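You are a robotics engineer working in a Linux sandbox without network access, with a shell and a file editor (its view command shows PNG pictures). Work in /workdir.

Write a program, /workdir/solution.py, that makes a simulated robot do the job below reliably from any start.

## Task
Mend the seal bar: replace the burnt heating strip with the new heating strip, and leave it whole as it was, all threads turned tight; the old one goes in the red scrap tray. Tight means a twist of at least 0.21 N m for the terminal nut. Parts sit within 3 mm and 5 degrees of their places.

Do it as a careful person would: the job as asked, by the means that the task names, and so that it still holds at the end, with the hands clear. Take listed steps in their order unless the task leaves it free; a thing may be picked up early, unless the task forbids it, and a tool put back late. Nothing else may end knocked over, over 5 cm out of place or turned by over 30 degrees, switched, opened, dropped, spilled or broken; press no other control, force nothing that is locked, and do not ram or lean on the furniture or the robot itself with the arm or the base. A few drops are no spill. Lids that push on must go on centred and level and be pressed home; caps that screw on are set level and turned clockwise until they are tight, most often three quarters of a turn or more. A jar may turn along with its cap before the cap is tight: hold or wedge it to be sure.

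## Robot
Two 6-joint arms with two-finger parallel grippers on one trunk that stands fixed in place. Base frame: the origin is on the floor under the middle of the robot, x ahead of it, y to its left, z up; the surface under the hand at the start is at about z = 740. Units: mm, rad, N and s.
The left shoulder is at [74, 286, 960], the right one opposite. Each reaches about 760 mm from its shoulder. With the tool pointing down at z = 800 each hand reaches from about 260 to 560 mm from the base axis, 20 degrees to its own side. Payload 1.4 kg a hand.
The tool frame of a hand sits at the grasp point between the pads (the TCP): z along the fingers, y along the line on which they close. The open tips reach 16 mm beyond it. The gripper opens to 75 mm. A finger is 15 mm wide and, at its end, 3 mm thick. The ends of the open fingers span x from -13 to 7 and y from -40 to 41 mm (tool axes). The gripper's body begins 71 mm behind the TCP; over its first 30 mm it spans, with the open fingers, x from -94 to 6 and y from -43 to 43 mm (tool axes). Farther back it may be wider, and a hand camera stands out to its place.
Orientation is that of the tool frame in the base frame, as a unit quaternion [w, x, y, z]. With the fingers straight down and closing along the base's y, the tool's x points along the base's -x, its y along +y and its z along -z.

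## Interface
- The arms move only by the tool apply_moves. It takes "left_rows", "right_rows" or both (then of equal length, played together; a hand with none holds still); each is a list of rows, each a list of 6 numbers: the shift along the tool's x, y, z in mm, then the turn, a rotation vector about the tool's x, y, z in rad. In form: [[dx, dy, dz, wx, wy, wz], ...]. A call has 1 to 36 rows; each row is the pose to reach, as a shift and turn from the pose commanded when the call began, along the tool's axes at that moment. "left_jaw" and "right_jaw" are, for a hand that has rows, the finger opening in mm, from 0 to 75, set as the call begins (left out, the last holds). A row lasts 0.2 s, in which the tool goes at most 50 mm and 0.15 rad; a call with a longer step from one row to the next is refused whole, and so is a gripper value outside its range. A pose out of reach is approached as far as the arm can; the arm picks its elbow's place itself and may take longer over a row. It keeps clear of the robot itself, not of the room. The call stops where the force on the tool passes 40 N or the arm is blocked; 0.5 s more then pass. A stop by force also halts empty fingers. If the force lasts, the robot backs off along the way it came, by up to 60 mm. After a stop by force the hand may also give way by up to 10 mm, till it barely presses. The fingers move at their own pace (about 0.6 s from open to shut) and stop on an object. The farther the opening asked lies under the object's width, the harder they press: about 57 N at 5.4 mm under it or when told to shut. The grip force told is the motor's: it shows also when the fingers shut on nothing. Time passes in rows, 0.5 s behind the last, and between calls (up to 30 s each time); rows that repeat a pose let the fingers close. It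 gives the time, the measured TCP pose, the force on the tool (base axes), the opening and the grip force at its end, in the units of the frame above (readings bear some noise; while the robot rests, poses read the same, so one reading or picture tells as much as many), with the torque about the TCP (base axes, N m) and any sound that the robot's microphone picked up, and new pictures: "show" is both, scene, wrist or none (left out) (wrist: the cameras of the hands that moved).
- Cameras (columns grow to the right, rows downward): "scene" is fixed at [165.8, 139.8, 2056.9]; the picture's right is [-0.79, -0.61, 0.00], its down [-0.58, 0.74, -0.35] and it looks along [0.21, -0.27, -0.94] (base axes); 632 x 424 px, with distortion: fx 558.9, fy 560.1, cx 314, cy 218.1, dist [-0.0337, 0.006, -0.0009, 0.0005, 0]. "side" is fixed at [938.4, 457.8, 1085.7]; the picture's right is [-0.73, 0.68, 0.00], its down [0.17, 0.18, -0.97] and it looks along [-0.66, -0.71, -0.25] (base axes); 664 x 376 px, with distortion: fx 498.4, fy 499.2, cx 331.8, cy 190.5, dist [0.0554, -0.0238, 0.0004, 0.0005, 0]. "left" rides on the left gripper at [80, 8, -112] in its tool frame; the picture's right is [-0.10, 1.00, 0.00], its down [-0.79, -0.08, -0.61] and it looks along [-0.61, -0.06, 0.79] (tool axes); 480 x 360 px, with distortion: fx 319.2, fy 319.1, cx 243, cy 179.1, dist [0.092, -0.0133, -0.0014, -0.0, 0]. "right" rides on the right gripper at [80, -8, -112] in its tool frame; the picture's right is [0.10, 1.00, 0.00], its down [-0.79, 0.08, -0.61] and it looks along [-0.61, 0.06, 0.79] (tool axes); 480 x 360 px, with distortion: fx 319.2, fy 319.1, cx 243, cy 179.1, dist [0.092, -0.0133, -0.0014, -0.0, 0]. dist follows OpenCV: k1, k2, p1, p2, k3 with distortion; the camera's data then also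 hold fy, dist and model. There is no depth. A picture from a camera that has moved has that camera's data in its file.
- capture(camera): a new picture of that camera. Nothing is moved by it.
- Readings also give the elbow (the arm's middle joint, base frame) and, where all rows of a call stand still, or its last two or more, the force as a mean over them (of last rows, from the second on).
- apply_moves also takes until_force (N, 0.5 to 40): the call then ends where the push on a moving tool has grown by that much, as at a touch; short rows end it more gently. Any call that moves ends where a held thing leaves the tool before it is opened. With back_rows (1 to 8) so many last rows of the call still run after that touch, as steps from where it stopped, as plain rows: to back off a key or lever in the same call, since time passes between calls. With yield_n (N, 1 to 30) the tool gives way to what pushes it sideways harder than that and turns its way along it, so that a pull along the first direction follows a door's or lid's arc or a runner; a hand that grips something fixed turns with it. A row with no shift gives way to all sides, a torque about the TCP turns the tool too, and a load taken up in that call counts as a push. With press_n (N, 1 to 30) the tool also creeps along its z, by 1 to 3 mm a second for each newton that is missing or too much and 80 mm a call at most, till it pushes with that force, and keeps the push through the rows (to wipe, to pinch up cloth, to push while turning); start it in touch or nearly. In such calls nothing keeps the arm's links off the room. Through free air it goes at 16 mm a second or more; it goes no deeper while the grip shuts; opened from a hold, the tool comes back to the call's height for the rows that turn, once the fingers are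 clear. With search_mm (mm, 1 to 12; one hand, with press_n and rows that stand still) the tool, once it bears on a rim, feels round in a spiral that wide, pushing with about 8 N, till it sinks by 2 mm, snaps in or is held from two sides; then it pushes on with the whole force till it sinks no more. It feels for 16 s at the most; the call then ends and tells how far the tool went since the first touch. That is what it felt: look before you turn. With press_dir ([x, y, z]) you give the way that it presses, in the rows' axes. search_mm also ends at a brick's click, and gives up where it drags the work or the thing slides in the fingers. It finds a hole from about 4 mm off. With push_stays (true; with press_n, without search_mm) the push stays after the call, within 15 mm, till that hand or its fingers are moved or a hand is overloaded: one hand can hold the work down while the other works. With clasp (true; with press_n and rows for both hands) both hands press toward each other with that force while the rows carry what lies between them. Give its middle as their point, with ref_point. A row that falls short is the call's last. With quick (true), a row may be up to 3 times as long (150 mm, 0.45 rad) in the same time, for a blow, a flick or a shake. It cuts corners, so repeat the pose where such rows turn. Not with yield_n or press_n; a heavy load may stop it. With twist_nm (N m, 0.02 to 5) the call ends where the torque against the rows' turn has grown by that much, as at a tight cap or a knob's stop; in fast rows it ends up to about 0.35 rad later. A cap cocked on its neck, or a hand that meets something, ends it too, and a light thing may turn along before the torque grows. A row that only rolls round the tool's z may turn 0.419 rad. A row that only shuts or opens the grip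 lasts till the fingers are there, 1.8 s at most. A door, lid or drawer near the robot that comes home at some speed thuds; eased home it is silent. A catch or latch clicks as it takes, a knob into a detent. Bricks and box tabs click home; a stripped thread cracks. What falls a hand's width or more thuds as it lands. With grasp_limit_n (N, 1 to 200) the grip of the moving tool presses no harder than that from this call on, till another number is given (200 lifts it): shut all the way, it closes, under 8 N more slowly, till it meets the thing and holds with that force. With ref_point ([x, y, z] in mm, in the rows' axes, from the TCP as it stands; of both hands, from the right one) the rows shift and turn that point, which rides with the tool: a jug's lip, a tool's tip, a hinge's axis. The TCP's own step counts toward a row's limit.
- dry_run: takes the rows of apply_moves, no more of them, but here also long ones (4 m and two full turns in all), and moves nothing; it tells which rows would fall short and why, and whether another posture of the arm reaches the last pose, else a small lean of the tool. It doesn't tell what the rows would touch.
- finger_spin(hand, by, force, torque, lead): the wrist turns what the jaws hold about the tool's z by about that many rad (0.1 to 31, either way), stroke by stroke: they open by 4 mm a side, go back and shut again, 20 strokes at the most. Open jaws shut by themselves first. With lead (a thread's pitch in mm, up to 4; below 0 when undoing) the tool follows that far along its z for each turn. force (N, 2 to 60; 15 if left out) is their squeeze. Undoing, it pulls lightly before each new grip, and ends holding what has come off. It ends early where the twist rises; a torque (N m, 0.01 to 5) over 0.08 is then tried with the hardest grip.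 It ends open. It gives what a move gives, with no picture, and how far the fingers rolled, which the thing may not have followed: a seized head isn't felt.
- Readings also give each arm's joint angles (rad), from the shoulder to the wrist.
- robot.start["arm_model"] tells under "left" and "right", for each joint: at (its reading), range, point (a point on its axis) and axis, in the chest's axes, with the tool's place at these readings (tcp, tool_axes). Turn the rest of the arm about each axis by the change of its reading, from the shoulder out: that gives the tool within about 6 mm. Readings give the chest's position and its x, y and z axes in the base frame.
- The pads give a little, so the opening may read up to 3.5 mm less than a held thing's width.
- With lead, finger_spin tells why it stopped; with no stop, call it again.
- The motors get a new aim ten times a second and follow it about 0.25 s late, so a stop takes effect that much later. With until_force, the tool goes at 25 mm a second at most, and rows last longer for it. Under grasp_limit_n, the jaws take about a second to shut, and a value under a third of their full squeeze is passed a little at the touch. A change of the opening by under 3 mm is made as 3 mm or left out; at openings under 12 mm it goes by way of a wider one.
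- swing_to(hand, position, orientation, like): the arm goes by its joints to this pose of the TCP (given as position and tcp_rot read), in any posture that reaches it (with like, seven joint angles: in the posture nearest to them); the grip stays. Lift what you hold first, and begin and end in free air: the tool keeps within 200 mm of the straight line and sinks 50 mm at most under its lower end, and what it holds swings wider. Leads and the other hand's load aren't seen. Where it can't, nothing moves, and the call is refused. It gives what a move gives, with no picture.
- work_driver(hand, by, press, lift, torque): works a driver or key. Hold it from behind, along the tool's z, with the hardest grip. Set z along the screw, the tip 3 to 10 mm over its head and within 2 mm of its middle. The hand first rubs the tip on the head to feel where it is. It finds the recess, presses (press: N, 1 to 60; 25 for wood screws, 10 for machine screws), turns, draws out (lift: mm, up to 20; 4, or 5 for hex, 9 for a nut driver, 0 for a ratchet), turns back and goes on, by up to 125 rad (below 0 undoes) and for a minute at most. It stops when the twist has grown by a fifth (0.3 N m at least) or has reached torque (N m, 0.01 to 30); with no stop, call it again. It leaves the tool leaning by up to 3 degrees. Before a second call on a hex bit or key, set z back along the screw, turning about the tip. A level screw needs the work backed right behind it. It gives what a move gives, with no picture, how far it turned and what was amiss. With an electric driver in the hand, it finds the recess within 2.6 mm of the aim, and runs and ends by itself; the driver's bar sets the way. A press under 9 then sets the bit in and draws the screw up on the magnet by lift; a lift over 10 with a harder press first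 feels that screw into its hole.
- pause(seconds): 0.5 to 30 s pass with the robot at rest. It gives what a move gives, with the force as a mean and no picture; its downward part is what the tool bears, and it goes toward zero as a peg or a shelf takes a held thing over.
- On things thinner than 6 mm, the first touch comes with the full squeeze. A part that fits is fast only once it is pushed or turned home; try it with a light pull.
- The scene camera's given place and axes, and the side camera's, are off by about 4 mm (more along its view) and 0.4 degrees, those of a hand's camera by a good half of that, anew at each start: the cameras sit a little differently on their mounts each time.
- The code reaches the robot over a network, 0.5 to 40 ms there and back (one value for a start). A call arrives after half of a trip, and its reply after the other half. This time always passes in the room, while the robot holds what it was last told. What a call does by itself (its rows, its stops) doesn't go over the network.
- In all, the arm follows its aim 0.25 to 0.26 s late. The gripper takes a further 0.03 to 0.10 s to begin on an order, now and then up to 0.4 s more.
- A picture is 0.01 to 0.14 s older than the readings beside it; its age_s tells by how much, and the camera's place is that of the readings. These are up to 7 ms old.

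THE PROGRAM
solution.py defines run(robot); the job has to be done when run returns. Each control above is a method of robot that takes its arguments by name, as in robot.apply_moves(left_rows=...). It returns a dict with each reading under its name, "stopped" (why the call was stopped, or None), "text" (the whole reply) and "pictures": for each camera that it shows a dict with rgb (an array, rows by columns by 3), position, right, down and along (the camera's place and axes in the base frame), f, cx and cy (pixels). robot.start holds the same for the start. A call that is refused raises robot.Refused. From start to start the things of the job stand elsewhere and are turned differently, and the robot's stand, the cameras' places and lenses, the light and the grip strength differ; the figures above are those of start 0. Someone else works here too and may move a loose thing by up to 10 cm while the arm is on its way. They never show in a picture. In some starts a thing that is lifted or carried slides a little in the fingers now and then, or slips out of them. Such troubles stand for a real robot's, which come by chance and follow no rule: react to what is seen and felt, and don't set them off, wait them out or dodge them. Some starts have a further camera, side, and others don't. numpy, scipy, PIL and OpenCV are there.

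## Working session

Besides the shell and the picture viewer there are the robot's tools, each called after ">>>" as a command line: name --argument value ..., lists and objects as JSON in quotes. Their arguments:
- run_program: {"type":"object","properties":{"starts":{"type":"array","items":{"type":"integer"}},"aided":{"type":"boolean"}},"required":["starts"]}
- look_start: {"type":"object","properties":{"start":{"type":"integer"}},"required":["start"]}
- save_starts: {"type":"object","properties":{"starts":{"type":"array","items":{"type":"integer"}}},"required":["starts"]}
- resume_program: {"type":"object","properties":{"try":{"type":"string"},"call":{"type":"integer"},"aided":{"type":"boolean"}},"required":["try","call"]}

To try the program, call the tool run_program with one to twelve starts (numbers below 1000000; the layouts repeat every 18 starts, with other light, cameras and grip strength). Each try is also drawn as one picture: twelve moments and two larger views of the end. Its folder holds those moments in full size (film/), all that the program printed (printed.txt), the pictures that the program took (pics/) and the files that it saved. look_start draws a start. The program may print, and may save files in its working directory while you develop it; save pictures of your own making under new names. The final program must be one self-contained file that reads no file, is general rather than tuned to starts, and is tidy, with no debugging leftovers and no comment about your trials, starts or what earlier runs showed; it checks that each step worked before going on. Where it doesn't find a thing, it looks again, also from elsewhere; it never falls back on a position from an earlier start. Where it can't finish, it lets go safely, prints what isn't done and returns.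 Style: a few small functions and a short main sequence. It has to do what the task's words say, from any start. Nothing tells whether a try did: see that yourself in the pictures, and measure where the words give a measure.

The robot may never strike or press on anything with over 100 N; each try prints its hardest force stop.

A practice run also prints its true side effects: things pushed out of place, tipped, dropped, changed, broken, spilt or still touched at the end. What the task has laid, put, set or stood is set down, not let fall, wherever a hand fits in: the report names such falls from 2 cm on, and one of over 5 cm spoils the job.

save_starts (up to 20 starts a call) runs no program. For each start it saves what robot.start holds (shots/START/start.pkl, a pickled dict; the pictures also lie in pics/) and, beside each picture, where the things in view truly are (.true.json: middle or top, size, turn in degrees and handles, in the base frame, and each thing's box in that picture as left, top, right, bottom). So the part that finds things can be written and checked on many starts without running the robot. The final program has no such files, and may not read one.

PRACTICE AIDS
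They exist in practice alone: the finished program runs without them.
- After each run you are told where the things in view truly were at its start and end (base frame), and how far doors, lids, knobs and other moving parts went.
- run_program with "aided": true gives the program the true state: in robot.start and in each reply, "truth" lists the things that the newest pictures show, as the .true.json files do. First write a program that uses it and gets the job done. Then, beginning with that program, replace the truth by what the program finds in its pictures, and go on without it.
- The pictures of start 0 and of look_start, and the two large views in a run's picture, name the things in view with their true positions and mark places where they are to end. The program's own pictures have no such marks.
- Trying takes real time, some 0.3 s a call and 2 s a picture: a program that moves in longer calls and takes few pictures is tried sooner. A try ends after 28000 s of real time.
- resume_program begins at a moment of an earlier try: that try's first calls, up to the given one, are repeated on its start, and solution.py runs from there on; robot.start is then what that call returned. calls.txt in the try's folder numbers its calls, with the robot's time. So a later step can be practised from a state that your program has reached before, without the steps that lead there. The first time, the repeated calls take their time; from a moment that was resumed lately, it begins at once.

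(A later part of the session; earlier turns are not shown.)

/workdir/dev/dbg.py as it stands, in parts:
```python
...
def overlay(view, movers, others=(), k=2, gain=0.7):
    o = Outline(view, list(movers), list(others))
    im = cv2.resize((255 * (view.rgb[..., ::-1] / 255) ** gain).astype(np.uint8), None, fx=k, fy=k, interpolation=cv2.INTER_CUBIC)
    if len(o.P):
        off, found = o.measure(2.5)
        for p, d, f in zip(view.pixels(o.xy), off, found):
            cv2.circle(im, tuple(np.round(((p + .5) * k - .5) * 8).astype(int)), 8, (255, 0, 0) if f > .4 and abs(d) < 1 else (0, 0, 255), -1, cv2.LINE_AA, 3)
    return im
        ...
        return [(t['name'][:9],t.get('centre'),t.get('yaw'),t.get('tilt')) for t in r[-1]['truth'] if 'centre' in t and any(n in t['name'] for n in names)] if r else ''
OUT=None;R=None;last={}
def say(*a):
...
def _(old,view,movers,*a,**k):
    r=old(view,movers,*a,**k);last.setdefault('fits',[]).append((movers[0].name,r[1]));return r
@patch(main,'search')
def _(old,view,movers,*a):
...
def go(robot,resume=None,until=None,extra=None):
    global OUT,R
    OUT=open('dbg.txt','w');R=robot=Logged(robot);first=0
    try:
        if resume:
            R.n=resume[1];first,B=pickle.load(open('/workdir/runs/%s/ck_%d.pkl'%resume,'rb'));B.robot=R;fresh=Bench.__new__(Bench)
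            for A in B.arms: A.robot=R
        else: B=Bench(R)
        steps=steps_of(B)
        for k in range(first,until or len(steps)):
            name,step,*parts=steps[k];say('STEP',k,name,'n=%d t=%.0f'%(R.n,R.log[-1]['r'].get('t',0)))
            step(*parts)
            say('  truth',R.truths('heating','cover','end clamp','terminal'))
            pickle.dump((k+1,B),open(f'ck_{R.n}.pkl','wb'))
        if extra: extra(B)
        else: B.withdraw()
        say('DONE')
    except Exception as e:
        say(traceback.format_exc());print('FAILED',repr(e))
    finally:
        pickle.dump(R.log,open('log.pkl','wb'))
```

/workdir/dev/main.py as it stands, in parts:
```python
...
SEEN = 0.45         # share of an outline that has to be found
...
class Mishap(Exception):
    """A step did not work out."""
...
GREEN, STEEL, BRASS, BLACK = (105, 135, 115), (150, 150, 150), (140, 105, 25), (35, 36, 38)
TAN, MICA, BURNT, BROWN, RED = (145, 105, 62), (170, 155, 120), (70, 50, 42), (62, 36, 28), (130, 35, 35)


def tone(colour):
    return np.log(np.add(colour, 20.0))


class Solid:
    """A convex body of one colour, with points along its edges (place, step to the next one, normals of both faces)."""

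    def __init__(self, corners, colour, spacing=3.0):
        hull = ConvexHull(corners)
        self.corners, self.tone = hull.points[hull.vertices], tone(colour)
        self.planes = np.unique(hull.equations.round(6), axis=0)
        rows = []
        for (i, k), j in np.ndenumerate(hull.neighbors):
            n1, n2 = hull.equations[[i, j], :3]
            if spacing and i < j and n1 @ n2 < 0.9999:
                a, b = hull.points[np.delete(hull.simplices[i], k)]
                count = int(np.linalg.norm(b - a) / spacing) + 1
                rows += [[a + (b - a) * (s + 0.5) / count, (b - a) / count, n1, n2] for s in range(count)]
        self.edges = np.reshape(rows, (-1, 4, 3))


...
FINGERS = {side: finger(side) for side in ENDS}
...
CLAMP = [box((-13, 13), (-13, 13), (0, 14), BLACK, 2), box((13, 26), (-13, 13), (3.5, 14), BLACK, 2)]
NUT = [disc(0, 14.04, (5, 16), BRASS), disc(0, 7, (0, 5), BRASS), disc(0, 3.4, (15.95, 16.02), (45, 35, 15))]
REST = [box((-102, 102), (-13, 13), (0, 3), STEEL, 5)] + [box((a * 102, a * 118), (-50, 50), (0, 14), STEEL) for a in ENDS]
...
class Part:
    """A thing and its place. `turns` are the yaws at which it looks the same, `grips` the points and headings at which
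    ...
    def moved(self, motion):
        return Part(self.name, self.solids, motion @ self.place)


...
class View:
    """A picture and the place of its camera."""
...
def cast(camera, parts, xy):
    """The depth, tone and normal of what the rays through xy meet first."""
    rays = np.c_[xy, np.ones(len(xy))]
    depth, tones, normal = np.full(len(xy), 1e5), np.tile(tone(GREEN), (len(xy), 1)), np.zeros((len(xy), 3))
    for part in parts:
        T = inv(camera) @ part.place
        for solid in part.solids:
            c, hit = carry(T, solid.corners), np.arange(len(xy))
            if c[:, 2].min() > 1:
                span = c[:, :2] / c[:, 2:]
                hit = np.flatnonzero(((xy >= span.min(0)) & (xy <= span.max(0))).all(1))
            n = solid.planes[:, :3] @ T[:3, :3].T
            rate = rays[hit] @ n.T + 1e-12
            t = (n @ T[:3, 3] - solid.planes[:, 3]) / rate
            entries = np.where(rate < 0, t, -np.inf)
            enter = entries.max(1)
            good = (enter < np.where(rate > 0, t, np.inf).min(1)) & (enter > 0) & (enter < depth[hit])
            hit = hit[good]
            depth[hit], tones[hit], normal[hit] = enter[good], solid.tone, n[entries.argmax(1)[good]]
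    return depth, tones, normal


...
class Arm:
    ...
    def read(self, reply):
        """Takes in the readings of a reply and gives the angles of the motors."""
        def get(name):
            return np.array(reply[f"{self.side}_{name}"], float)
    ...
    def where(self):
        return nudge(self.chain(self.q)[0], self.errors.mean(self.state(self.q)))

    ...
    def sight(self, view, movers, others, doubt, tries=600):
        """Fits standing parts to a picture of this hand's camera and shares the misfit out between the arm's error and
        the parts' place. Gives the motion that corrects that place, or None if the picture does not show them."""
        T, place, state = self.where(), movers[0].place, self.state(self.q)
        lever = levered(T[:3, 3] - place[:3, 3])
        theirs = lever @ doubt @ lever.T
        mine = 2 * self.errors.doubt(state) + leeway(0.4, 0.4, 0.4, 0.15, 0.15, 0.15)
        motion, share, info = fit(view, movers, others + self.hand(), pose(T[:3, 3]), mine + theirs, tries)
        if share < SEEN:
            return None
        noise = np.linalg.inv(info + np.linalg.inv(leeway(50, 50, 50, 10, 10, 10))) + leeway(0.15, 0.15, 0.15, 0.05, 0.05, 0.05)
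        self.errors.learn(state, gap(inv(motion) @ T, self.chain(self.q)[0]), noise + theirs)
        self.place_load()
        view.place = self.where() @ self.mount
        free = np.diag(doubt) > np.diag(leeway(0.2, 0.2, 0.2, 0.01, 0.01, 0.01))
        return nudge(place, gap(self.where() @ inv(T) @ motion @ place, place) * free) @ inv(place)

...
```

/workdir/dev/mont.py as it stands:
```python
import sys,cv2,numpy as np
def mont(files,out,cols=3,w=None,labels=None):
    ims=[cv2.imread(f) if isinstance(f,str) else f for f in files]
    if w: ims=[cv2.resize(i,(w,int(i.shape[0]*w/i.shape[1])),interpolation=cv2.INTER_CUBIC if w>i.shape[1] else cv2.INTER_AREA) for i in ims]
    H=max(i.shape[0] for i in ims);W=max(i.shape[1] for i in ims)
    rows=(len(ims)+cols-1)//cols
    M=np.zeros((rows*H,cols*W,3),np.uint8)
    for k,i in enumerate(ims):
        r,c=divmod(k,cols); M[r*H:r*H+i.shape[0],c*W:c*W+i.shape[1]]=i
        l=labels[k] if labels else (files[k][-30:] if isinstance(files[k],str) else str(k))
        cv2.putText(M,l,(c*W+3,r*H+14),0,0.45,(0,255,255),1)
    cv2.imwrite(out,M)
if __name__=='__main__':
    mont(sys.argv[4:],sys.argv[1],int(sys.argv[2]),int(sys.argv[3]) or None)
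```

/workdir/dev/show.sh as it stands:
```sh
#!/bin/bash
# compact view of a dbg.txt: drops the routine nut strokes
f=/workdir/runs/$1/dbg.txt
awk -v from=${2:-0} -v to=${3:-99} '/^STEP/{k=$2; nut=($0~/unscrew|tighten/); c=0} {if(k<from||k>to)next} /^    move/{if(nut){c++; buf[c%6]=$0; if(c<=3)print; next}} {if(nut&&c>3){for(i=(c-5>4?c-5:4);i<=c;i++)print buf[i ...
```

```bash
cd /workdir; dev/show.sh 016_start4 | head -40; ls runs/016_start4/ov_* | tail -3; python dev/mont.py view/a.png 2 960 $(ls runs/016_start4/ov_* | tail -2)
```

```text
STEP 3 unscrew a nut n=67 t=213
  look 70  | jig 0.81 arm(2.0 -0.0 1.2|-0.1 -0.4 -0.1) | seal bar 0.55 0.6 0.2 -0.0 -0.1° | terminal  0.69 1.5 -1.2 -2.4 -0.0°
  look 72  | jig 0.75 arm(1.7 0.7 0.3|0.2 -0.3 -0.0) | seal bar 0.51 0.5 -0.9 0.0 0.0° | terminal  0.67 0.3 0.0 0.3 0.0°
  look 74  | jig 0.63 arm(1.5 2.4 2.5|0.6 -0.6 0.3) | seal bar 0.80 0.8 -0.5 0.0 0.4° | terminal  0.69 -0.9 0.0 -1.1 0.0°
  look 76  | jig 0.76 arm(0.3 0.6 -0.4|0.2 0.1 -0.1) | seal bar 0.72 -0.3 0.1 0.0 0.1° | terminal  0.72 -0.3 0.1 0.4 0.0°
    move 77 r (-0.9 -0.3 0.4|-0.0 0.2 -0.3) F [0.4 0.4 2.3] M -0.03 jaw 43.9
  face right lean 0 19
    move 78 r (-1.6 2.4 0.2|0.7 0.1 -0.5) F [0.9 1.2 1.1] M -0.06 jaw 26.6
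    move 79 r (0.4 -0.7 0.4|-0.2 -0.3 0.2) F [0.9 0.  1. ] M 0.07 jaw 39.4
    move 107 r (0.1 -0.7 0.1|-0.2 -0.2 0.1) F [ 1.6  0.7 -0.6] M 0.06 jaw 40.4
    move 108 r (-1.2 3.3 0.3|1.0 0.2 -0.4) F [ 0.9  0.9 -0.2] M 0.00 jaw 26.8
    move 109 r (-0.2 -1.3 -0.4|-0.1 -0.3 0.4) F [ 1.2  0.7 -0.5] M 0.04 jaw 39.9
    move 110 r (-1.5 2.8 -0.6|1.1 0.1 -0.1) F [1.2 1.2 2.4] M -0.04 jaw 26.2
    move 111 r (0.2 -1.0 -0.8|-0.1 -0.1 0.3) F [ 1.4 -0.7 -0.9] M 0.06 jaw 40.2
    move 112 r (-1.4 3.1 -0.8|1.1 0.3 0.0) F [0.7 1.6 1.1] M -0.06 jaw 26.8
  look 114  | jig 0.89 arm(1.2 -0.5 0.2|-0.1 -0.2 0.1) | seal bar 0.73 0.0 0.2 0.0 0.1° | terminal  0.68 -0.8 0.4 0.6 0.0°
  truth [('new heati', [443.0, -176.0, 756.0], -134.0, 0), ('non-stick', [370.0, -137.0, 775.0], -135.0, 0), ('end clamp', [476.0, -30.0, 787.0], -132.0, 0), ('end clamp', [263.0, -242.0, 787.0], 44.0, 0), ('terminal ', [438.0, 43.0, 748.0], -165.0, 
STEP 4 lay it aside n=114 t=0
  plan 0.1s right lean 0 grip [-1.2  0.  21.2] to [ 300. -340.  740.] -0
  look 116  | jig 0.87 arm(-0.4 0.1 -0.2|0.0 0.1 -0.1) | seal bar 0.73 -0.1 -0.3 0.0 0.1° | terminal  0.65 -0.1 0.7 -1.4 0.0°
  look 118  | jig 0.87 arm(0.3 0.1 0.1|0.0 -0.0 0.1) | seal bar 0.74 -0.2 -0.1 0.0 0.0° | terminal  0.70 0.4 0.3 -0.6 0.0°
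    move 119 r (-1.1 -0.5 -0.8|0.0 -0.1 0.0) F [-0.4  0.6  0.8] M -0.03 jaw 43.8
    move 120 r  F [-2.4  0.3  2. ] M -0.02 jaw 26.8
    move 121 r (0.1 -0.4 -1.1|0.1 0.0 0.1) F [ 0.8  0.8 -2.4] M 0.00 jaw 26.8
  look 122  | jig 0.88 arm(0.6 -0.3 0.0|-0.1 -0.1 -0.2) | seal bar 0.74 0.0 -0.1 0.0 -0.0° | load 0.42 0.41 (-0.0 0.0 0.0|0.0 0.0 0.0) at [-157.9   -1.    88.9]
Traceback (most recent call last):
  File "/workdir/dev/dbg.py", line 98, in go
    step(*parts)
    ~~~~^^^^^^^^
  File "/workdir/dev/main.py", line 824, in park
    self.transfer(part, self.jig, [inv(self.jig.place) @ spot for spot in spots])
    ~~~~~~~~~~~~~^^^^^^^^^^^^^^^^^^^^^^^^^^^^^^^^^^^^^^^^^^^^^^^^^^^^^^^^^^^^^^^^
  File "/workdir/dev/main.py", line 814, in transfer
    self.take(arm, part, grip)
    ~~~~~~~~~^^^^^^^^^^^^^^^^^
  File "/workdir/dev/main.py", line 749, in take
    self.look(arm)
    ~~~~~~~~~^^^^^
  File "/workdir/dev/dbg.py", line 40, in <lambda>
    setattr(cls,name,lambda *a,**k:f(old,*a,**k))
runs/016_start4/ov_116.jpg
runs/016_start4/ov_118.jpg
runs/016_start4/ov_122.jpg
```

View /workdir/view/a.png

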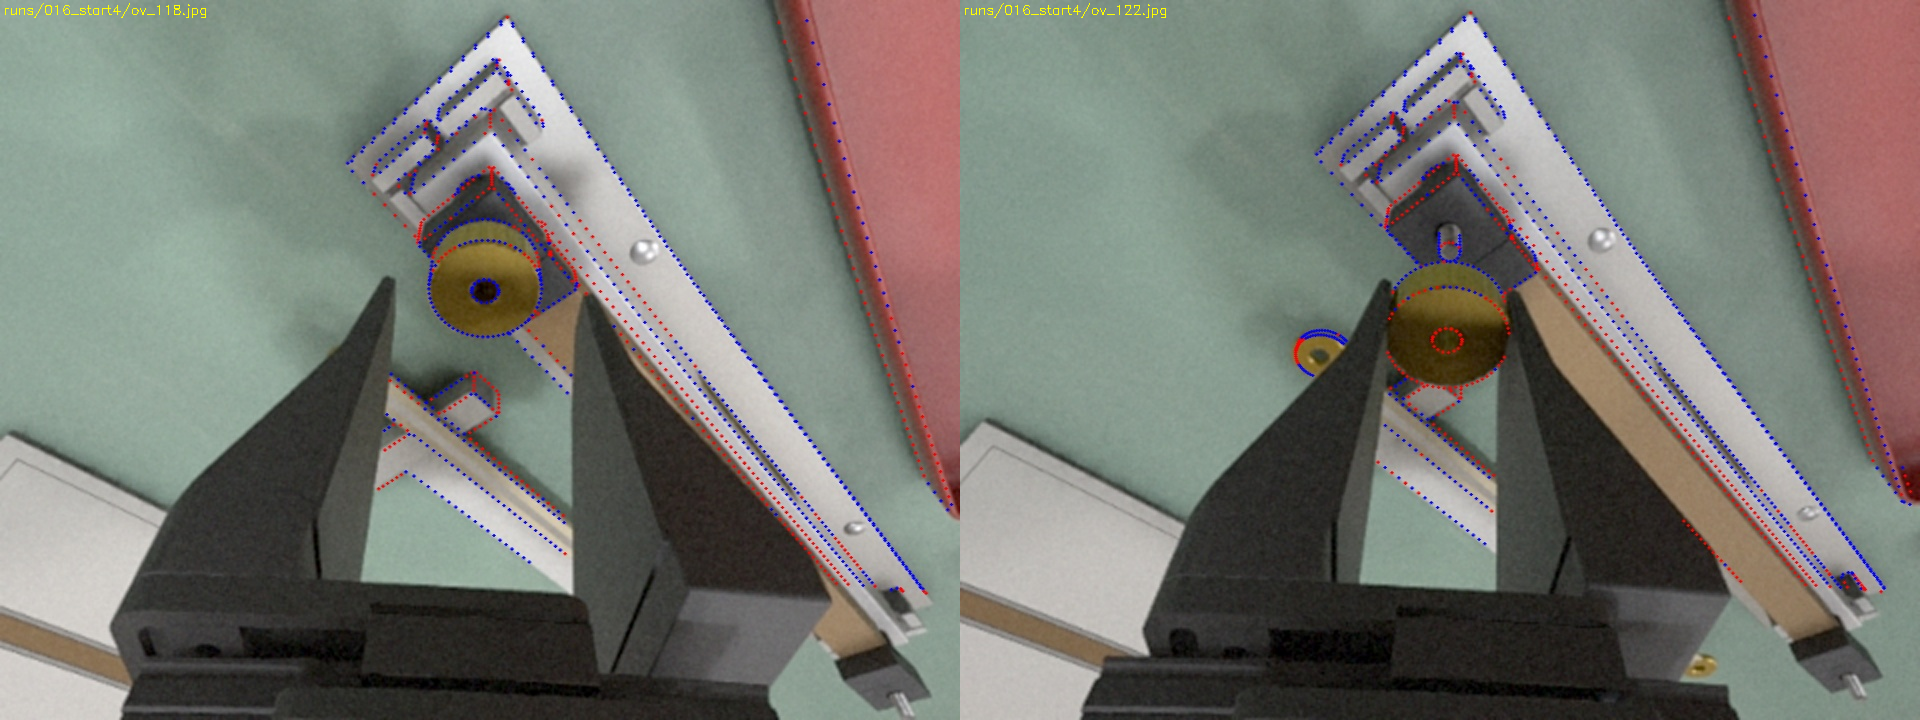

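```bash
cd /workdir && cat > dev/replay.py <<'E'
"replay RUN [CKRUN N]: feeds the recorded replies of a run to the present code"
import sys,os,pickle
sys.path.insert(0,'/workdir/dev')
import dbg
class End(BaseException): pass
class Fake:
    Refused=RuntimeError
    def __init__(s,log,n0):
        s.log=[l for l in log[1:] if l['n']>n0];s.start=([l for l in log if l['n']==n0] or log)[0]['r']
    def __getattr__(s,name):
        if name.startswith('__'): raise AttributeError(name)
        def f(**kw):
            if not s.log or s.log[0]['call']!=name: raise RuntimeError('log ends or differs: %s'%(s.log[0]['call'] if s.log else None))
            return s.log.pop(0)['r']
        return f
def replay(run,resume=None,**k):
    log=pickle.load(open(f'/workdir/runs/{run}/log.pkl','rb'))
    os.makedirs('/workdir/runs/replay',exist_ok=True);os.chdir('/workdir/runs/replay')
    for f in os.listdir('.'): os.remove(f)
    dbg.go(Fake(log,resume[1] if resume else 0),resume=resume,**k)
if __name__=='__main__':
    replay(sys.argv[1],(sys.argv[2],int(sys.argv[3])) if len(sys.argv)>2 else None)
E
python - <<'E'
s=open('/workdir/dev/dbg.py').read()
s=s.replace('''    r=old(view,movers,*a,**k);last.setdefault('fits',[]).append((movers[0].name,r[1]));return r''',
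'''    r=old(view,movers,*a,**k);last.setdefault('fits',[]).append((movers[0].name,r[1]))
    FITS.append(dict(n=R.n if R else 0,place=view.place.copy(),movers=[slim(p) for p in movers],others=[slim(p) for p in a[0]],args=a[1:],kw=k,result=r));return r''')
s=s.replace('''OUT=None;R=None;last={}''','''OUT=None;R=None;last={};FITS=[]
SOLIDS={'jig':'JIG','seal bar':'BAR','scrap tray':'TRAY','strip rest':'REST','new strip':'NEW_STRIP','burnt strip':'OLD_STRIP','cover':'COVER','end clamp':'CLAMP','terminal nut':'NUT','palm':'PALM'}
def slim(p): return (p.name+('' if p.name!='finger' else '+' if p.solids[0].corners[:,1].max()>1 else '-'),p.place.copy())
def fat(name,place): return Part(name,main.FINGERS[1 if name[-1]=='+' else -1] if name.startswith('finger') else getattr(main,SOLIDS[name]),place)
def records(run):
    log={l['n']:l['r'] for l in pickle.load(open(f'/workdir/runs/{run}/log.pkl','rb'))}
    for f in pickle.load(open(f'/workdir/runs/{run}/fits.pkl','rb')):
        r=log[f['n']]
        if not r.get('pictures'): continue
        f['view']=View(list(r['pictures'].values())[0],f['place']);f['truth']=r.get('truth');f['camera']=list(r['pictures'])[0]
        f['movers']=[fat(*p) for p in f['movers']];f['others']=[fat(*p) for p in f['others']];yield f''')
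s=s.replace('''        pickle.dump(R.log,open('log.pkl','wb'))''','''        pickle.dump(R.log,open('log.pkl','wb'));pickle.dump(FITS,open('fits.pkl','wb'))''')
s=s.replace('''            for A in B.arms: A.robot=R''','''            for A in B.arms: A.robot=R
            for p in B.parts: p.solids=getattr(main,SOLIDS[p.name])''')
open('/workdir/dev/dbg.py','w').write(s)
E
python dev/replay.py 016_start4 016_start4 114; dev/show.sh replay | head -12
cat > dev/t19.py <<'E'
from dbg import *
import dbg
f=[f for f in records('replay')][-1]
m=f['result'][0];v=f['view']
im=overlay(v,[p.moved(m) for p in f['movers']],f['others'],k=8)
raw=cv2.resize((255*(v.rgb[...,::-1]/255)**.7).astype(np.uint8),None,fx=8,fy=8,interpolation=cv2.INTER_CUBIC)
s=np.s_[110*8:220*8,190*8:300*8]
cv2.imwrite('/workdir/view/a.png',np.hstack([im[s],raw[s]]))
E
cd dev && python t19.py
```

```text
FAILED Mishap('the terminal nut is not seen in the fingers')
STEP 4 lay it aside n=114 t=0
  plan 0.1s right lean 0 grip [-1.2  0.  21.2] to [ 300. -340.  740.] -0
  look 116  | jig 0.87 arm(-0.4 0.1 -0.2|0.0 0.1 -0.1) | seal bar 0.73 -0.1 -0.3 0.0 0.1° | terminal  0.65 -0.1 0.7 -1.4 -0.0°
  look 118  | jig 0.87 arm(0.3 0.1 0.1|0.0 -0.0 0.1) | seal bar 0.74 -0.2 -0.1 0.0 0.0° | terminal  0.70 0.4 0.3 -0.6 0.0°
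    move 119 r (-1.1 -0.5 -0.8|0.0 -0.1 0.0) F [-0.4  0.6  0.8] M -0.03 jaw 43.8
    move 120 r  F [-2.4  0.3  2. ] M -0.02 jaw 26.8
    move 121 r (0.1 -0.4 -1.1|0.1 0.0 0.1) F [ 0.8  0.8 -2.4] M 0.00 jaw 26.8
  look 122  | jig 0.88 arm(0.6 -0.3 0.0|-0.1 -0.1 -0.2) | seal bar 0.74 0.0 -0.1 0.0 -0.0° | load 0.42 0.41 (-0.0 0.0 0.0|0.0 0.0 0.0) at [-157.9   -1.    88.9]
Traceback (most recent call last):
  File "/workdir/dev/dbg.py", line 110, in go
    step(*parts)
    ~~~~^^^^^^^^
```

View /workdir/view/a.png

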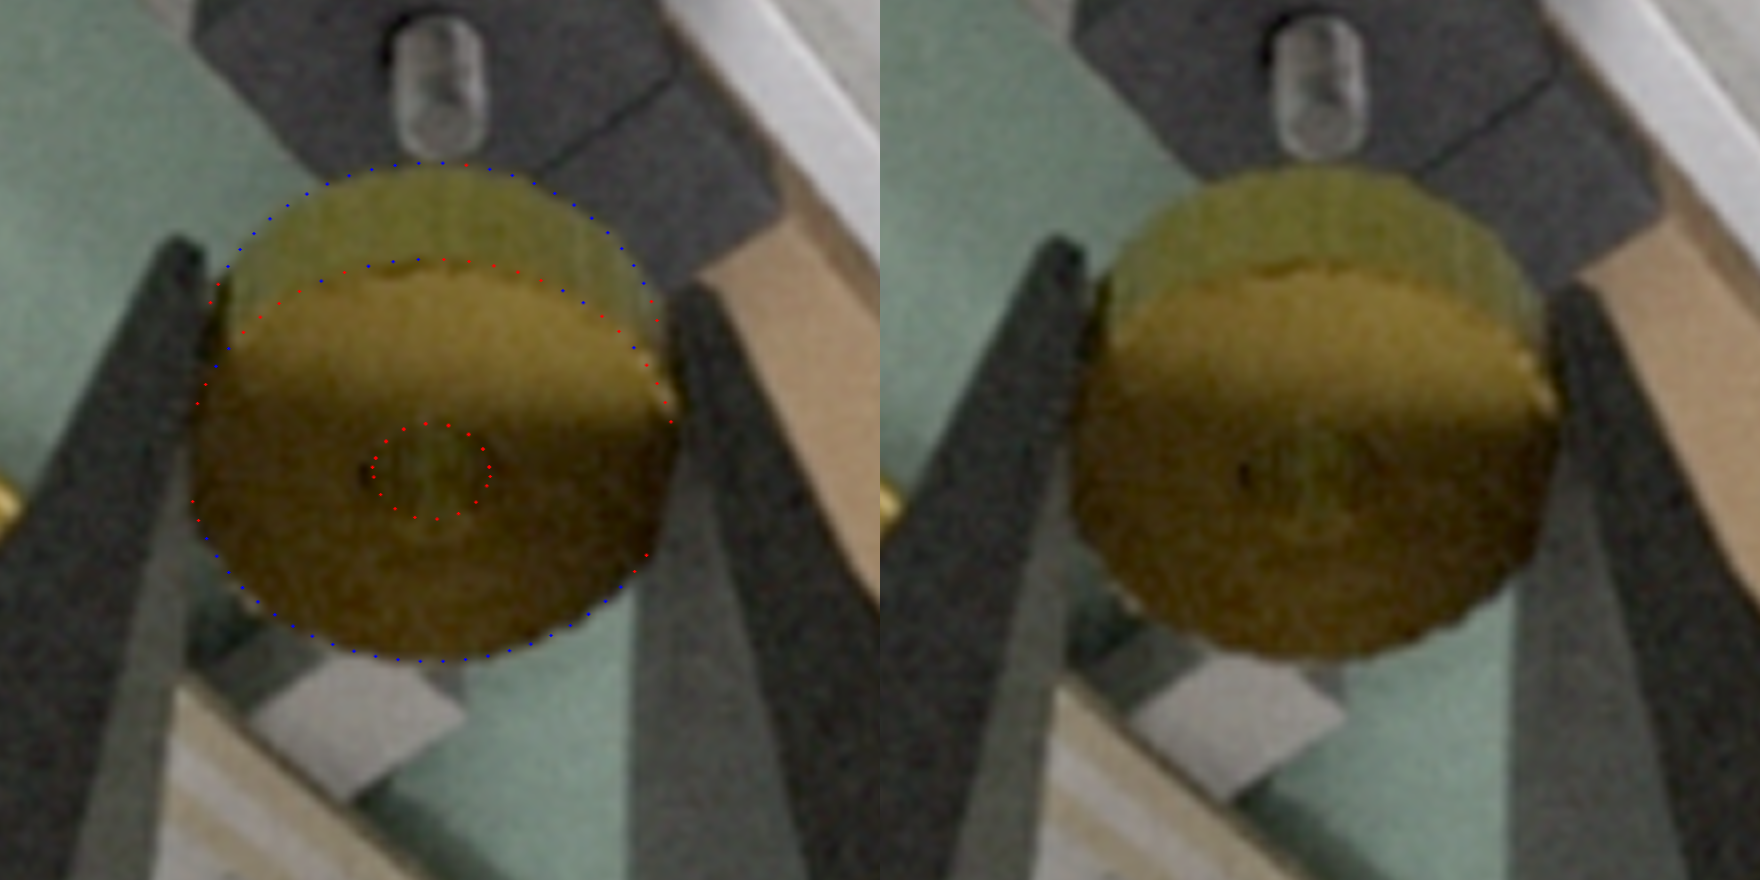

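```bash
cd /workdir && python - <<'E'
s=open('dev/main.py').read()
s=s.replace('''    """A convex body of one colour, with points along its edges (place, step to the next one, normals of both faces)."""

    def __init__(self, corners, colour, spacing=3.0):
        hull = ConvexHull(corners)
        self.corners, self.tone = hull.points[hull.vertices], tone(colour)
        self.planes = np.unique(hull.equations.round(6), axis=0)
''','''    """A convex body, with points along its edges (place, step to the next one, normals of both faces)."""

    def __init__(self, corners, colour, spacing=3.0):
        hull = ConvexHull(corners)
        self.corners, self.planes = hull.points[hull.vertices], np.unique(hull.equations.round(6), axis=0)
        self.tones = tone(np.where(np.abs(self.planes[:, 2:3]) > 0.5, colour, FLANKS.get(colour, colour)))
''')
s=s.replace('''            hit = hit[good]
            depth[hit], tones[hit], normal[hit] = enter[good], solid.tone, n[entries.argmax(1)[good]]''','''            hit, face = hit[good], entries.argmax(1)[good]
            depth[hit], tones[hit], normal[hit] = enter[good], solid.tones[face], n[face]''')
s=s.replace('''(62, 36, 28), (130, 35, 35)
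''','''(62, 36, 28), (130, 35, 35)
FLANKS = {BRASS: (90, 85, 25)}  # upright faces of brass mirror the bench
''')
s=s.replace("(45, 35, 15))]","(55, 52, 20))]")
open('dev/main.py','w').write(s)
E
python dev/replay.py 016_start4 016_start4 114; dev/show.sh replay | grep look;  python dev/replay.py 016_start4 015_start4 67; dev/show.sh replay | grep look; python dev/replay.py 015_start4;  dev/show.sh replay | grep look
```

```text
FAILED RuntimeError('log ends or differs: None')
  look 116  | jig 0.87 arm(-0.4 0.1 -0.2|0.0 0.1 -0.1) | seal bar 0.73 -0.1 -0.3 0.0 0.1° | terminal  0.76 -0.0 0.7 -1.4 -0.0°
  look 118  | jig 0.87 arm(0.3 0.1 0.1|0.0 -0.0 0.1) | seal bar 0.74 -0.2 -0.1 0.0 0.0° | terminal  0.78 0.5 0.3 -0.6 0.0°
  look 122  | jig 0.88 arm(0.6 -0.3 0.1|-0.1 -0.1 -0.2) | seal bar 0.74 0.0 -0.1 0.0 -0.0° | load 0.51 0.51 (-0.1 0.2 1.2|0.0 -0.5 -0.0) at [-157.5   -1.    87.7]
FAILED RuntimeError('log ends or differs: None')
  look 70  | jig 0.81 arm(2.0 -0.0 1.2|-0.1 -0.4 -0.1) | seal bar 0.55 0.6 0.2 -0.0 -0.1° | terminal  0.75 1.5 -1.4 -2.1 0.0°
  look 72  | jig 0.78 arm(1.8 0.7 0.3|0.1 -0.3 -0.0) | seal bar 0.51 0.5 -0.9 0.0 0.0° | terminal  0.77 0.2 0.1 0.2 0.0°
  look 74  | jig 0.63 arm(1.5 2.4 2.4|0.7 -0.6 0.3) | seal bar 0.82 0.8 -0.5 0.0 0.4° | terminal  0.74 -0.9 0.1 -1.2 0.0°
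  look 76  | jig 0.75 arm(0.3 0.6 -0.3|0.2 0.1 -0.1) | seal bar 0.72 -0.3 0.1 0.0 0.1° | terminal  0.72 -0.2 0.0 0.3 0.0°
  look 114  | jig 0.89 arm(1.2 -0.4 0.2|-0.1 -0.2 0.1) | seal bar 0.73 0.0 0.2 0.0 0.1° | terminal  0.78 -0.8 0.3 0.6 -0.0°
  look 116  | jig 0.87 arm(-0.4 0.1 -0.2|0.0 0.1 -0.1) | seal bar 0.74 -0.1 -0.3 0.0 0.1° | terminal  0.76 -0.0 0.7 -1.5 -0.0°
  look 118  | jig 0.87 arm(0.3 0.1 0.1|0.0 -0.1 0.1) | seal bar 0.74 -0.2 -0.1 0.0 0.0° | terminal  0.78 0.5 0.3 -0.6 -0.0°
  look 122  | jig 0.88 arm(0.6 -0.3 0.0|-0.1 -0.1 -0.2) | seal bar 0.75 0.0 -0.1 0.0 -0.0° | load 0.51 0.51 (-0.1 0.2 1.2|0.0 -0.5 -0.0) at [-157.5   -1.    87.6]
FAILED Mishap('the fingers missed the nut')
  look 6  | jig 0.85 arm(6.9 2.7 -0.3|1.8 0.9 -3.9) | seal bar 0.81 0.3 0.2 -0.0 -0.0°
  look 8  | jig 0.81 arm(0.9 -1.6 -1.0|-0.3 -0.1 -0.0) | seal bar 0.69 -0.6 0.3 0.0 -0.2° | terminal  0.80 0.1 0.3 -1.0 -0.0°
  look 10  | jig 0.78 arm(-1.1 0.0 -0.9|-0.0 0.2 0.0) | terminal  0.79 0.3 0.2 0.2 0.0°
  look 12  | jig 0.75 arm(-0.2 2.8 -1.0|0.8 -0.2 -0.4) | seal bar 0.63 0.1 0.0 0.0 0.1° | terminal  0.75 0.6 -0.9 -1.0 -0.0°
  look 14  | jig 0.80 arm(-0.2 0.9 -0.3|0.1 -0.1 0.0) | seal bar 0.74 0.3 -0.4 0.0 0.2° | terminal  0.80 0.5 -0.3 -0.4 -0.0°
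  look 52  | jig 0.69 arm(0.5 -0.5 0.1|-0.1 -0.1 -0.1) | seal bar 0.42 | terminal  0.71 -0.4 0.2 -0.2 -0.0°
  look 54  | jig 0.83 arm(-0.6 0.2 -0.2|-0.0 0.1 0.1) | seal bar 0.41 | terminal  0.78 0.2 0.4 -0.5 -0.0°
  look 56  | jig 0.67 arm(-0.7 1.1 0.5|0.1 0.1 0.1) | seal bar 0.77 0.1 0.2 0.0 -0.2° | terminal  0.77 0.3 0.3 -0.5 0.0°
  look 60  | jig 0.73 arm(-0.1 -0.4 -0.4|-0.2 0.0 0.0) | seal bar 0.66 -0.2 0.3 0.0 -0.1° | load 0.73 0.73 (-1.3 0.2 1.0|-0.0 1.4 0.0) at [159.5  -1.3  87.8]
  look 63  | jig 0.75 arm(-0.1 -1.2 0.0|-0.2 0.0 0.1) | seal bar 0.66 -0.2 0.0 0.0 -0.0° | load 0.76 0.78 (-0.1 0.0 -0.0|-0.0 0.2 0.0)
  look 67  | jig 0.68 arm(0.5 -1.9 -0.8|-0.3 0.0 -0.1) | seal bar 0.65 -0.1 0.2 0.0 -0.1° | terminal  0.65 -3.2 -2.7 0.0 -0.0°
  look 70  | jig 0.77 arm(1.3 0.9 1.2|0.1 -0.3 0.3) | seal bar 0.49 0.6 0.0 0.0 -0.2° | terminal  0.79 0.9 -1.1 -1.1 0.0°
  look 72  | jig 0.76 arm(0.9 -0.5 0.3|-0.1 -0.1 0.2) | seal bar 0.52 -0.3 0.2 0.0 0.0° | terminal  0.75 0.4 -0.4 0.3 0.0°
  look 74  | jig 0.73 arm(-0.2 1.1 -0.3|0.3 0.1 0.1) | seal bar 0.56 -0.1 -0.2 0.0 0.0° | terminal  0.76 0.1 0.0 -0.0 -0.0°
  look 76  | jig 0.87 arm(0.1 0.0 -0.0|-0.0 -0.0 -0.1) | seal bar 0.50 0.0 0.1 0.0 0.0° | terminal  0.71 -0.1 0.0 -0.3 -0.0°
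```

```bash
cd /workdir && sed -i 's/        if share < SEEN:\n            raise Mishap(f"the {self.load.name}/XX/' dev/main.py && python - <<'E'
s=open('dev/main.py').read()
s=s.replace('''        if share < SEEN:
            raise Mishap(f"the {self.load.name} is not seen''','''        if share < SEEN - 0.15:
            raise Mishap(f"the {self.load.name} is not seen''')
open('dev/main.py','w').write(s)
E
cat > dev/sol.sh <<'E'
#!/bin/bash
cat > /workdir/solution.py <<X
import sys
sys.path.insert(0,'/workdir/dev')
import dbg
def run(robot):
    dbg.go(robot$1)
X
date
E
chmod +x dev/sol.sh; dev/sol.sh ",resume=('016_start4',114)"; cat runs/016_start4/calls.txt | sed -n '1,3p;112,116p'
```

```text
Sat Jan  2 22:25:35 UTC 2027
1 2.2 s apply_moves
2 5.7 s apply_moves
3 5.7 s capture
112 394.2 s apply_moves
113 395.7 s apply_moves
114 395.7 s capture
115 399.4 s apply_moves
116 399.4 s capture
```

>>> resume_program --try "016_start4" --call 114 --aided true

```text
start 4: the program ran to its end; ended at 468 s after 63 calls; force stops 0; side effects: none; picture: runs/017_start4/film.png
truly, at the start (base frame, mm): new heating strip middle [443.0, -176.0, 756.0], turned -134.0 degrees; non-stick cover middle [368.0, -135.0, 775.0], turned -135.0 degrees; end clamp middle [475.0, -29.0, 787.0], turned -135.0 degrees; end clamp middle [262.0, -242.0, 787.0], turned 45.0 degrees; terminal nut middle [480.0, -23.0, 802.0], turned -135.0 degrees; terminal nut middle [257.0, -247.0, 802.0], turned -135.0 degrees; scrap top [215.0, -108.0, 744.0], turned -142.0 degrees; seal bar middle [368.0, -135.0, 775.0], turned -135.0 degrees; red scrap tray middle [215.0, -108.0, 752.0], turned -142.0 degrees; strip rest middle [461.0, -194.0, 747.0], turned -134.0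 degrees; leaflet middle [606.0, -345.0, 873.0], turned -132.0 degrees; figure seven type block middle [104.0, -525.0, 761.0], turned -135.0 degrees; type tray middle [16.0, -473.0, 746.0], turned -135.0 degrees; figure two type block middle [22.0, -514.0, 761.0], turned -135.0 degrees; figure four type block middle [68.0, -561.0, 761.0], turned -135.0 degrees
truly, at the end (base frame, mm): new heating strip middle [443.0, -176.0, 756.0], turned -134.0 degrees; non-stick cover middle [485.0, -202.0, 762.0], turned -132.0 degrees; end clamp middle [375.0, 70.0, 747.0], turned -135.0 degrees; end clamp middle [263.0, -403.0, 747.0], turned -45.0 degrees; terminal nut middle [438.0, 43.0, 748.0], turned -165.0 degrees; terminal nut middle [287.0, -342.0, 748.0], turned 179.0 degrees; burnt heating strip middle [369.0, -136.0, 778.0], turned -135.0 degrees; scrap top [215.0, -108.0, 744.0], turned -142.0 degrees; strip rest middle [461.0, -194.0, 747.0], turned -134.0 degrees; seal bar middle [369.0, -135.0, 775.0], turned -135.0 degrees; leaflet middle [606.0, -345.0, 873.0], turned -132.0 degrees; red scrap tray middle [215.0, -108.0, 752.0], turned -142.0 degrees; figure four type block middle [68.0, -561.0, 761.0], turned -135.0 degrees; type tray middle [16.0, -473.0, 746.0], turned -135.0 degrees; figure two type block middle [22.0, -514.0, 761.0], turned -135.0 degrees
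FAILED Mishap('the cover is not seen at its place')
```

```bash
cd /workdir; dev/show.sh 017_start4 | grep -v truth | head -60;  python dev/mont.py view/a.png 3 640 $(ls runs/017_start4/ov_* | tail -9)
```

```text
STEP 4 lay it aside n=114 t=396
  plan 0.1s right lean 0 grip [-1.2  0.  21.2] to [ 300. -340.  740.] -0
  look 116  | jig 0.89 arm(0.1 0.2 0.0|0.1 -0.1 0.1) | seal bar 0.70 -0.0 -0.4 0.0 0.1° | terminal  0.76 0.1 0.6 -1.3 0.0°
  look 118  | jig 0.88 arm(0.3 -0.4 0.1|-0.1 -0.1 -0.2) | seal bar 0.76 -0.2 -0.0 0.0 0.0° | terminal  0.82 0.3 0.3 -1.0 0.0°
    move 119 r (-1.1 0.3 -0.7|0.1 0.1 0.3) F [-1.3 -0.4  1.4] M -0.07 jaw 43.8
    move 120 r  F [ 1.  -0.2  1.5] M -0.02 jaw 26.8
    move 121 r (1.1 0.7 -0.6|0.1 0.1 0.2) F [-1.  -0.2 -1.6] M -0.01 jaw 26.8
  look 122  | jig 0.87 arm(0.4 -0.4 0.1|-0.1 -0.1 -0.0) | seal bar 0.72 0.1 0.2 0.0 -0.0° | load 0.51 0.51 (-0.6 0.2 1.0|0.1 -0.7 -0.0) at [-155.8   -0.9   88.5]
  look 125  | jig 0.71 arm(1.9 1.6 1.5|0.4 -0.3 0.1) | seal bar 0.45 | load 0.56 0.58 (-0.8 0.1 0.9|0.1 -0.6 -0.0)
    move 126 r (0.1 -0.2 1.3|-0.2 -0.0 -0.1) F [0.1 1.  4. ] M 0.01 jaw 26.8
  look 129  | jig 0.75 arm(0.4 0.3 0.0|0.1 -0.1 0.1) | seal bar 0.45 -0.2 0.2 0.0 0.0° | terminal  0.76 -0.8 0.0 0.0 0.0°
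STEP 5 take off a clamp n=129 t=0
  plan 0.1s right lean 22 grip [ 6.4 -0.  18.1] to [390.  80. 740.] -135
  look 132  | jig 0.68 arm(0.4 0.3 0.3|0.0 -0.1 0.1) | seal bar 0.37 | end clamp 0.59 0.4 -0.6 0.0 0.9°
  look 134  | jig 0.68 arm(0.0 -0.1 -0.2|-0.0 -0.0 0.1) | seal bar 0.32 | end clamp 0.66 -0.1 -0.2 0.0 0.1°
    move 135 r (-0.6 0.0 -0.5|0.0 0.0 -0.2) F [0.2 0.6 0.7] M -0.04 jaw 40.9
    move 136 r  F [-0.7  0.2  1.3] M -0.02 jaw 25.3
    move 137 r (0.1 -0.6 -0.7|-0.0 0.1 -0.0) F [-0.1 -0.5 -1.8] M -0.01 jaw 25.3
  look 138  | jig 0.66 arm(0.1 -0.6 -0.4|-0.1 0.0 -0.0) | seal bar 0.36 | load 0.90 0.91 (-0.7 0.2 1.0|0.1 0.4 0.0) at [157.4  -0.4  88.1]
  look 141  | jig 0.53 arm(-0.3 -0.4 -0.5|-0.1 0.1 -0.0) | load 0.92 0.92 (-0.4 0.1 0.5|0.1 -0.1 -0.1)
    move 142 r (-0.4 -0.4 4.8|-0.1 0.4 -0.0) F [-0.7 -0.9  5. ] M -0.03 jaw 25.3
  look 145  | jig 0.46 arm(-0.4 -0.1 -0.4|-0.0 0.1 0.0) | end clamp 0.67 -1.6 -0.8 0.0 -0.4°
STEP 6 take off a clamp n=145 t=0
  plan 0.0s right lean 0 grip [ 0.8  0.  18.7] to [ 270. -400.  740.] -45
  look 148  | jig 0.91 arm(-0.4 0.3 -0.2|0.1 0.1 0.1) | seal bar 0.76 -0.0 0.0 0.0 -0.0° | end clamp 0.77 1.0 0.4 -0.0 -0.6°
  look 150  | jig 0.74 arm(0.4 -0.8 0.0|-0.2 -0.0 0.1) | seal bar 0.66 -0.1 0.0 -0.0 0.0° | end clamp 0.82 0.3 0.1 0.0 -0.3°
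    move 151 r (0.3 0.6 0.0|0.1 0.1 -0.1) F [0.1 0.1 1.8] M 0.00 jaw 42.4
    move 152 r  F [-1.  -0.6  1.3] M 0.01 jaw 25.3
    move 153 r (0.6 0.4 -0.1|0.0 0.1 0.1) F [ 0.  -0.1 -2. ] M -0.02 jaw 25.3
  look 154  | jig 0.84 arm(0.2 0.2 -0.0|0.1 -0.0 -0.0) | seal bar 0.70 0.0 0.0 0.0 -0.0° | load 0.78 0.74 (-0.8 0.0 1.2|0.1 0.5 0.1) at [-155.     0.1   88.7]
  look 157  | load 0.90 0.90 (-0.3 0.1 0.5|0.1 -0.6 -0.1)
    move 158 r (0.2 -0.3 2.8|-0.1 -0.1 -0.1) F [-1.  -0.7  7.1] M 0.03 jaw 25.3
  look 161  | end clamp 0.70 -0.0 0.1 0.0 0.2°
STEP 7 take off the cover n=161 t=0
  plan 0.0s right lean 0 grip [-121.2    0.    18.7] to [ 490.2 -206.4  754. ] 47
  look 164  | jig 0.83 arm(0.3 0.7 0.0|0.2 -0.1 -0.0) | seal bar 0.62 0.1 0.2 0.0 -0.0° | cover 0.70 1.1 -1.9 0.0 -0.2°
  look 166  | jig 0.77 arm(0.3 -1.0 0.2|-0.2 -0.0 -0.1) | seal bar 0.66 -0.0 0.1 0.0 0.0° | cover 0.74 -0.2 0.2 0.0 0.1°
    move 167 r (-1.0 0.3 0.3|0.0 0.2 -0.1) F [-0.4 -1.5  1.4] M 0.05 jaw 38.2
    move 168 r  F [0.3 0.7 1.2] M 0.06 jaw 21.0
    move 169 r (-0.7 -0.3 -0.1|-0.2 0.3 0.0) F [-1.2  0.  -2. ] M -0.04 jaw 21.0
  look 170  | jig 0.85 arm(0.2 0.0 -0.1|-0.0 -0.0 0.0) | seal bar 0.70 -0.0 0.0 0.0 -0.0° | load 0.61 0.65 (-0.5 -0.0 0.3|-0.1 -0.4 0.3) at [-144.6   -0.5   89.5] far [143.4  -2.6  89.8]
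  look 173  | jig 0.63 arm(5.0 0.8 5.1|0.3 -1.1 0.1) | seal bar 0.63 -0.3 0.1 -0.0 0.2° | strip res 0.63 4.8 1.2 0.0 0.9° | load 0.64 0.61 (0.0 0.0 0.9|0.1 -0.9 -0.0)
    move 174 r (8.0 2.7 6.6|0.5 -1.9 0.4) F [-0.4 -0.5  5.7] M 0.04 jaw 21.0
  look 177  | jig 0.48 arm(1.1 0.1 0.5|0.0 -0.2 0.2) | seal bar 0.61 -0.0 -0.1 0.0 0.1° | cover 0.37
Traceback (most recent call last):
  File "/workdir/dev/dbg.py", line 110, in go
    step(*parts)
    ~~~~^^^^^^^^
  File "/workdir/dev/main.py", line 830, in park_cover
    self.transfer(self.cover, self.rest, [flat(0, 25 * side, 14) @ turn for turn in self.cover.turns])
    ~~~~~~~~~~~~~^^^^^^^^^^^^^^^^^^^^^^^^^^^^^^^^^^^^^^^^^^^^^^^^^^^^^^^^^^^^^^^^^^^^^^^^^^^^^^^^^^^^^
  File "/workdir/dev/main.py", line 819, in transfer
    self.put(arm, support, place)
    ~~~~~~~~^^^^^^^^^^^^^^^^^^^^^
  File "/workdir/dev/main.py", line 770, in put
    self.let_go(arm, support.place @ place)
    ~~~~~~~~~~~^^^^^^^^^^^^^^^^^^^^^^^^^^^^
  File "/workdir/dev/main.py", line 758, in let_go
    self.look(arm, part)
    ~~~~~~~~~^^^^^^^^^^^
```

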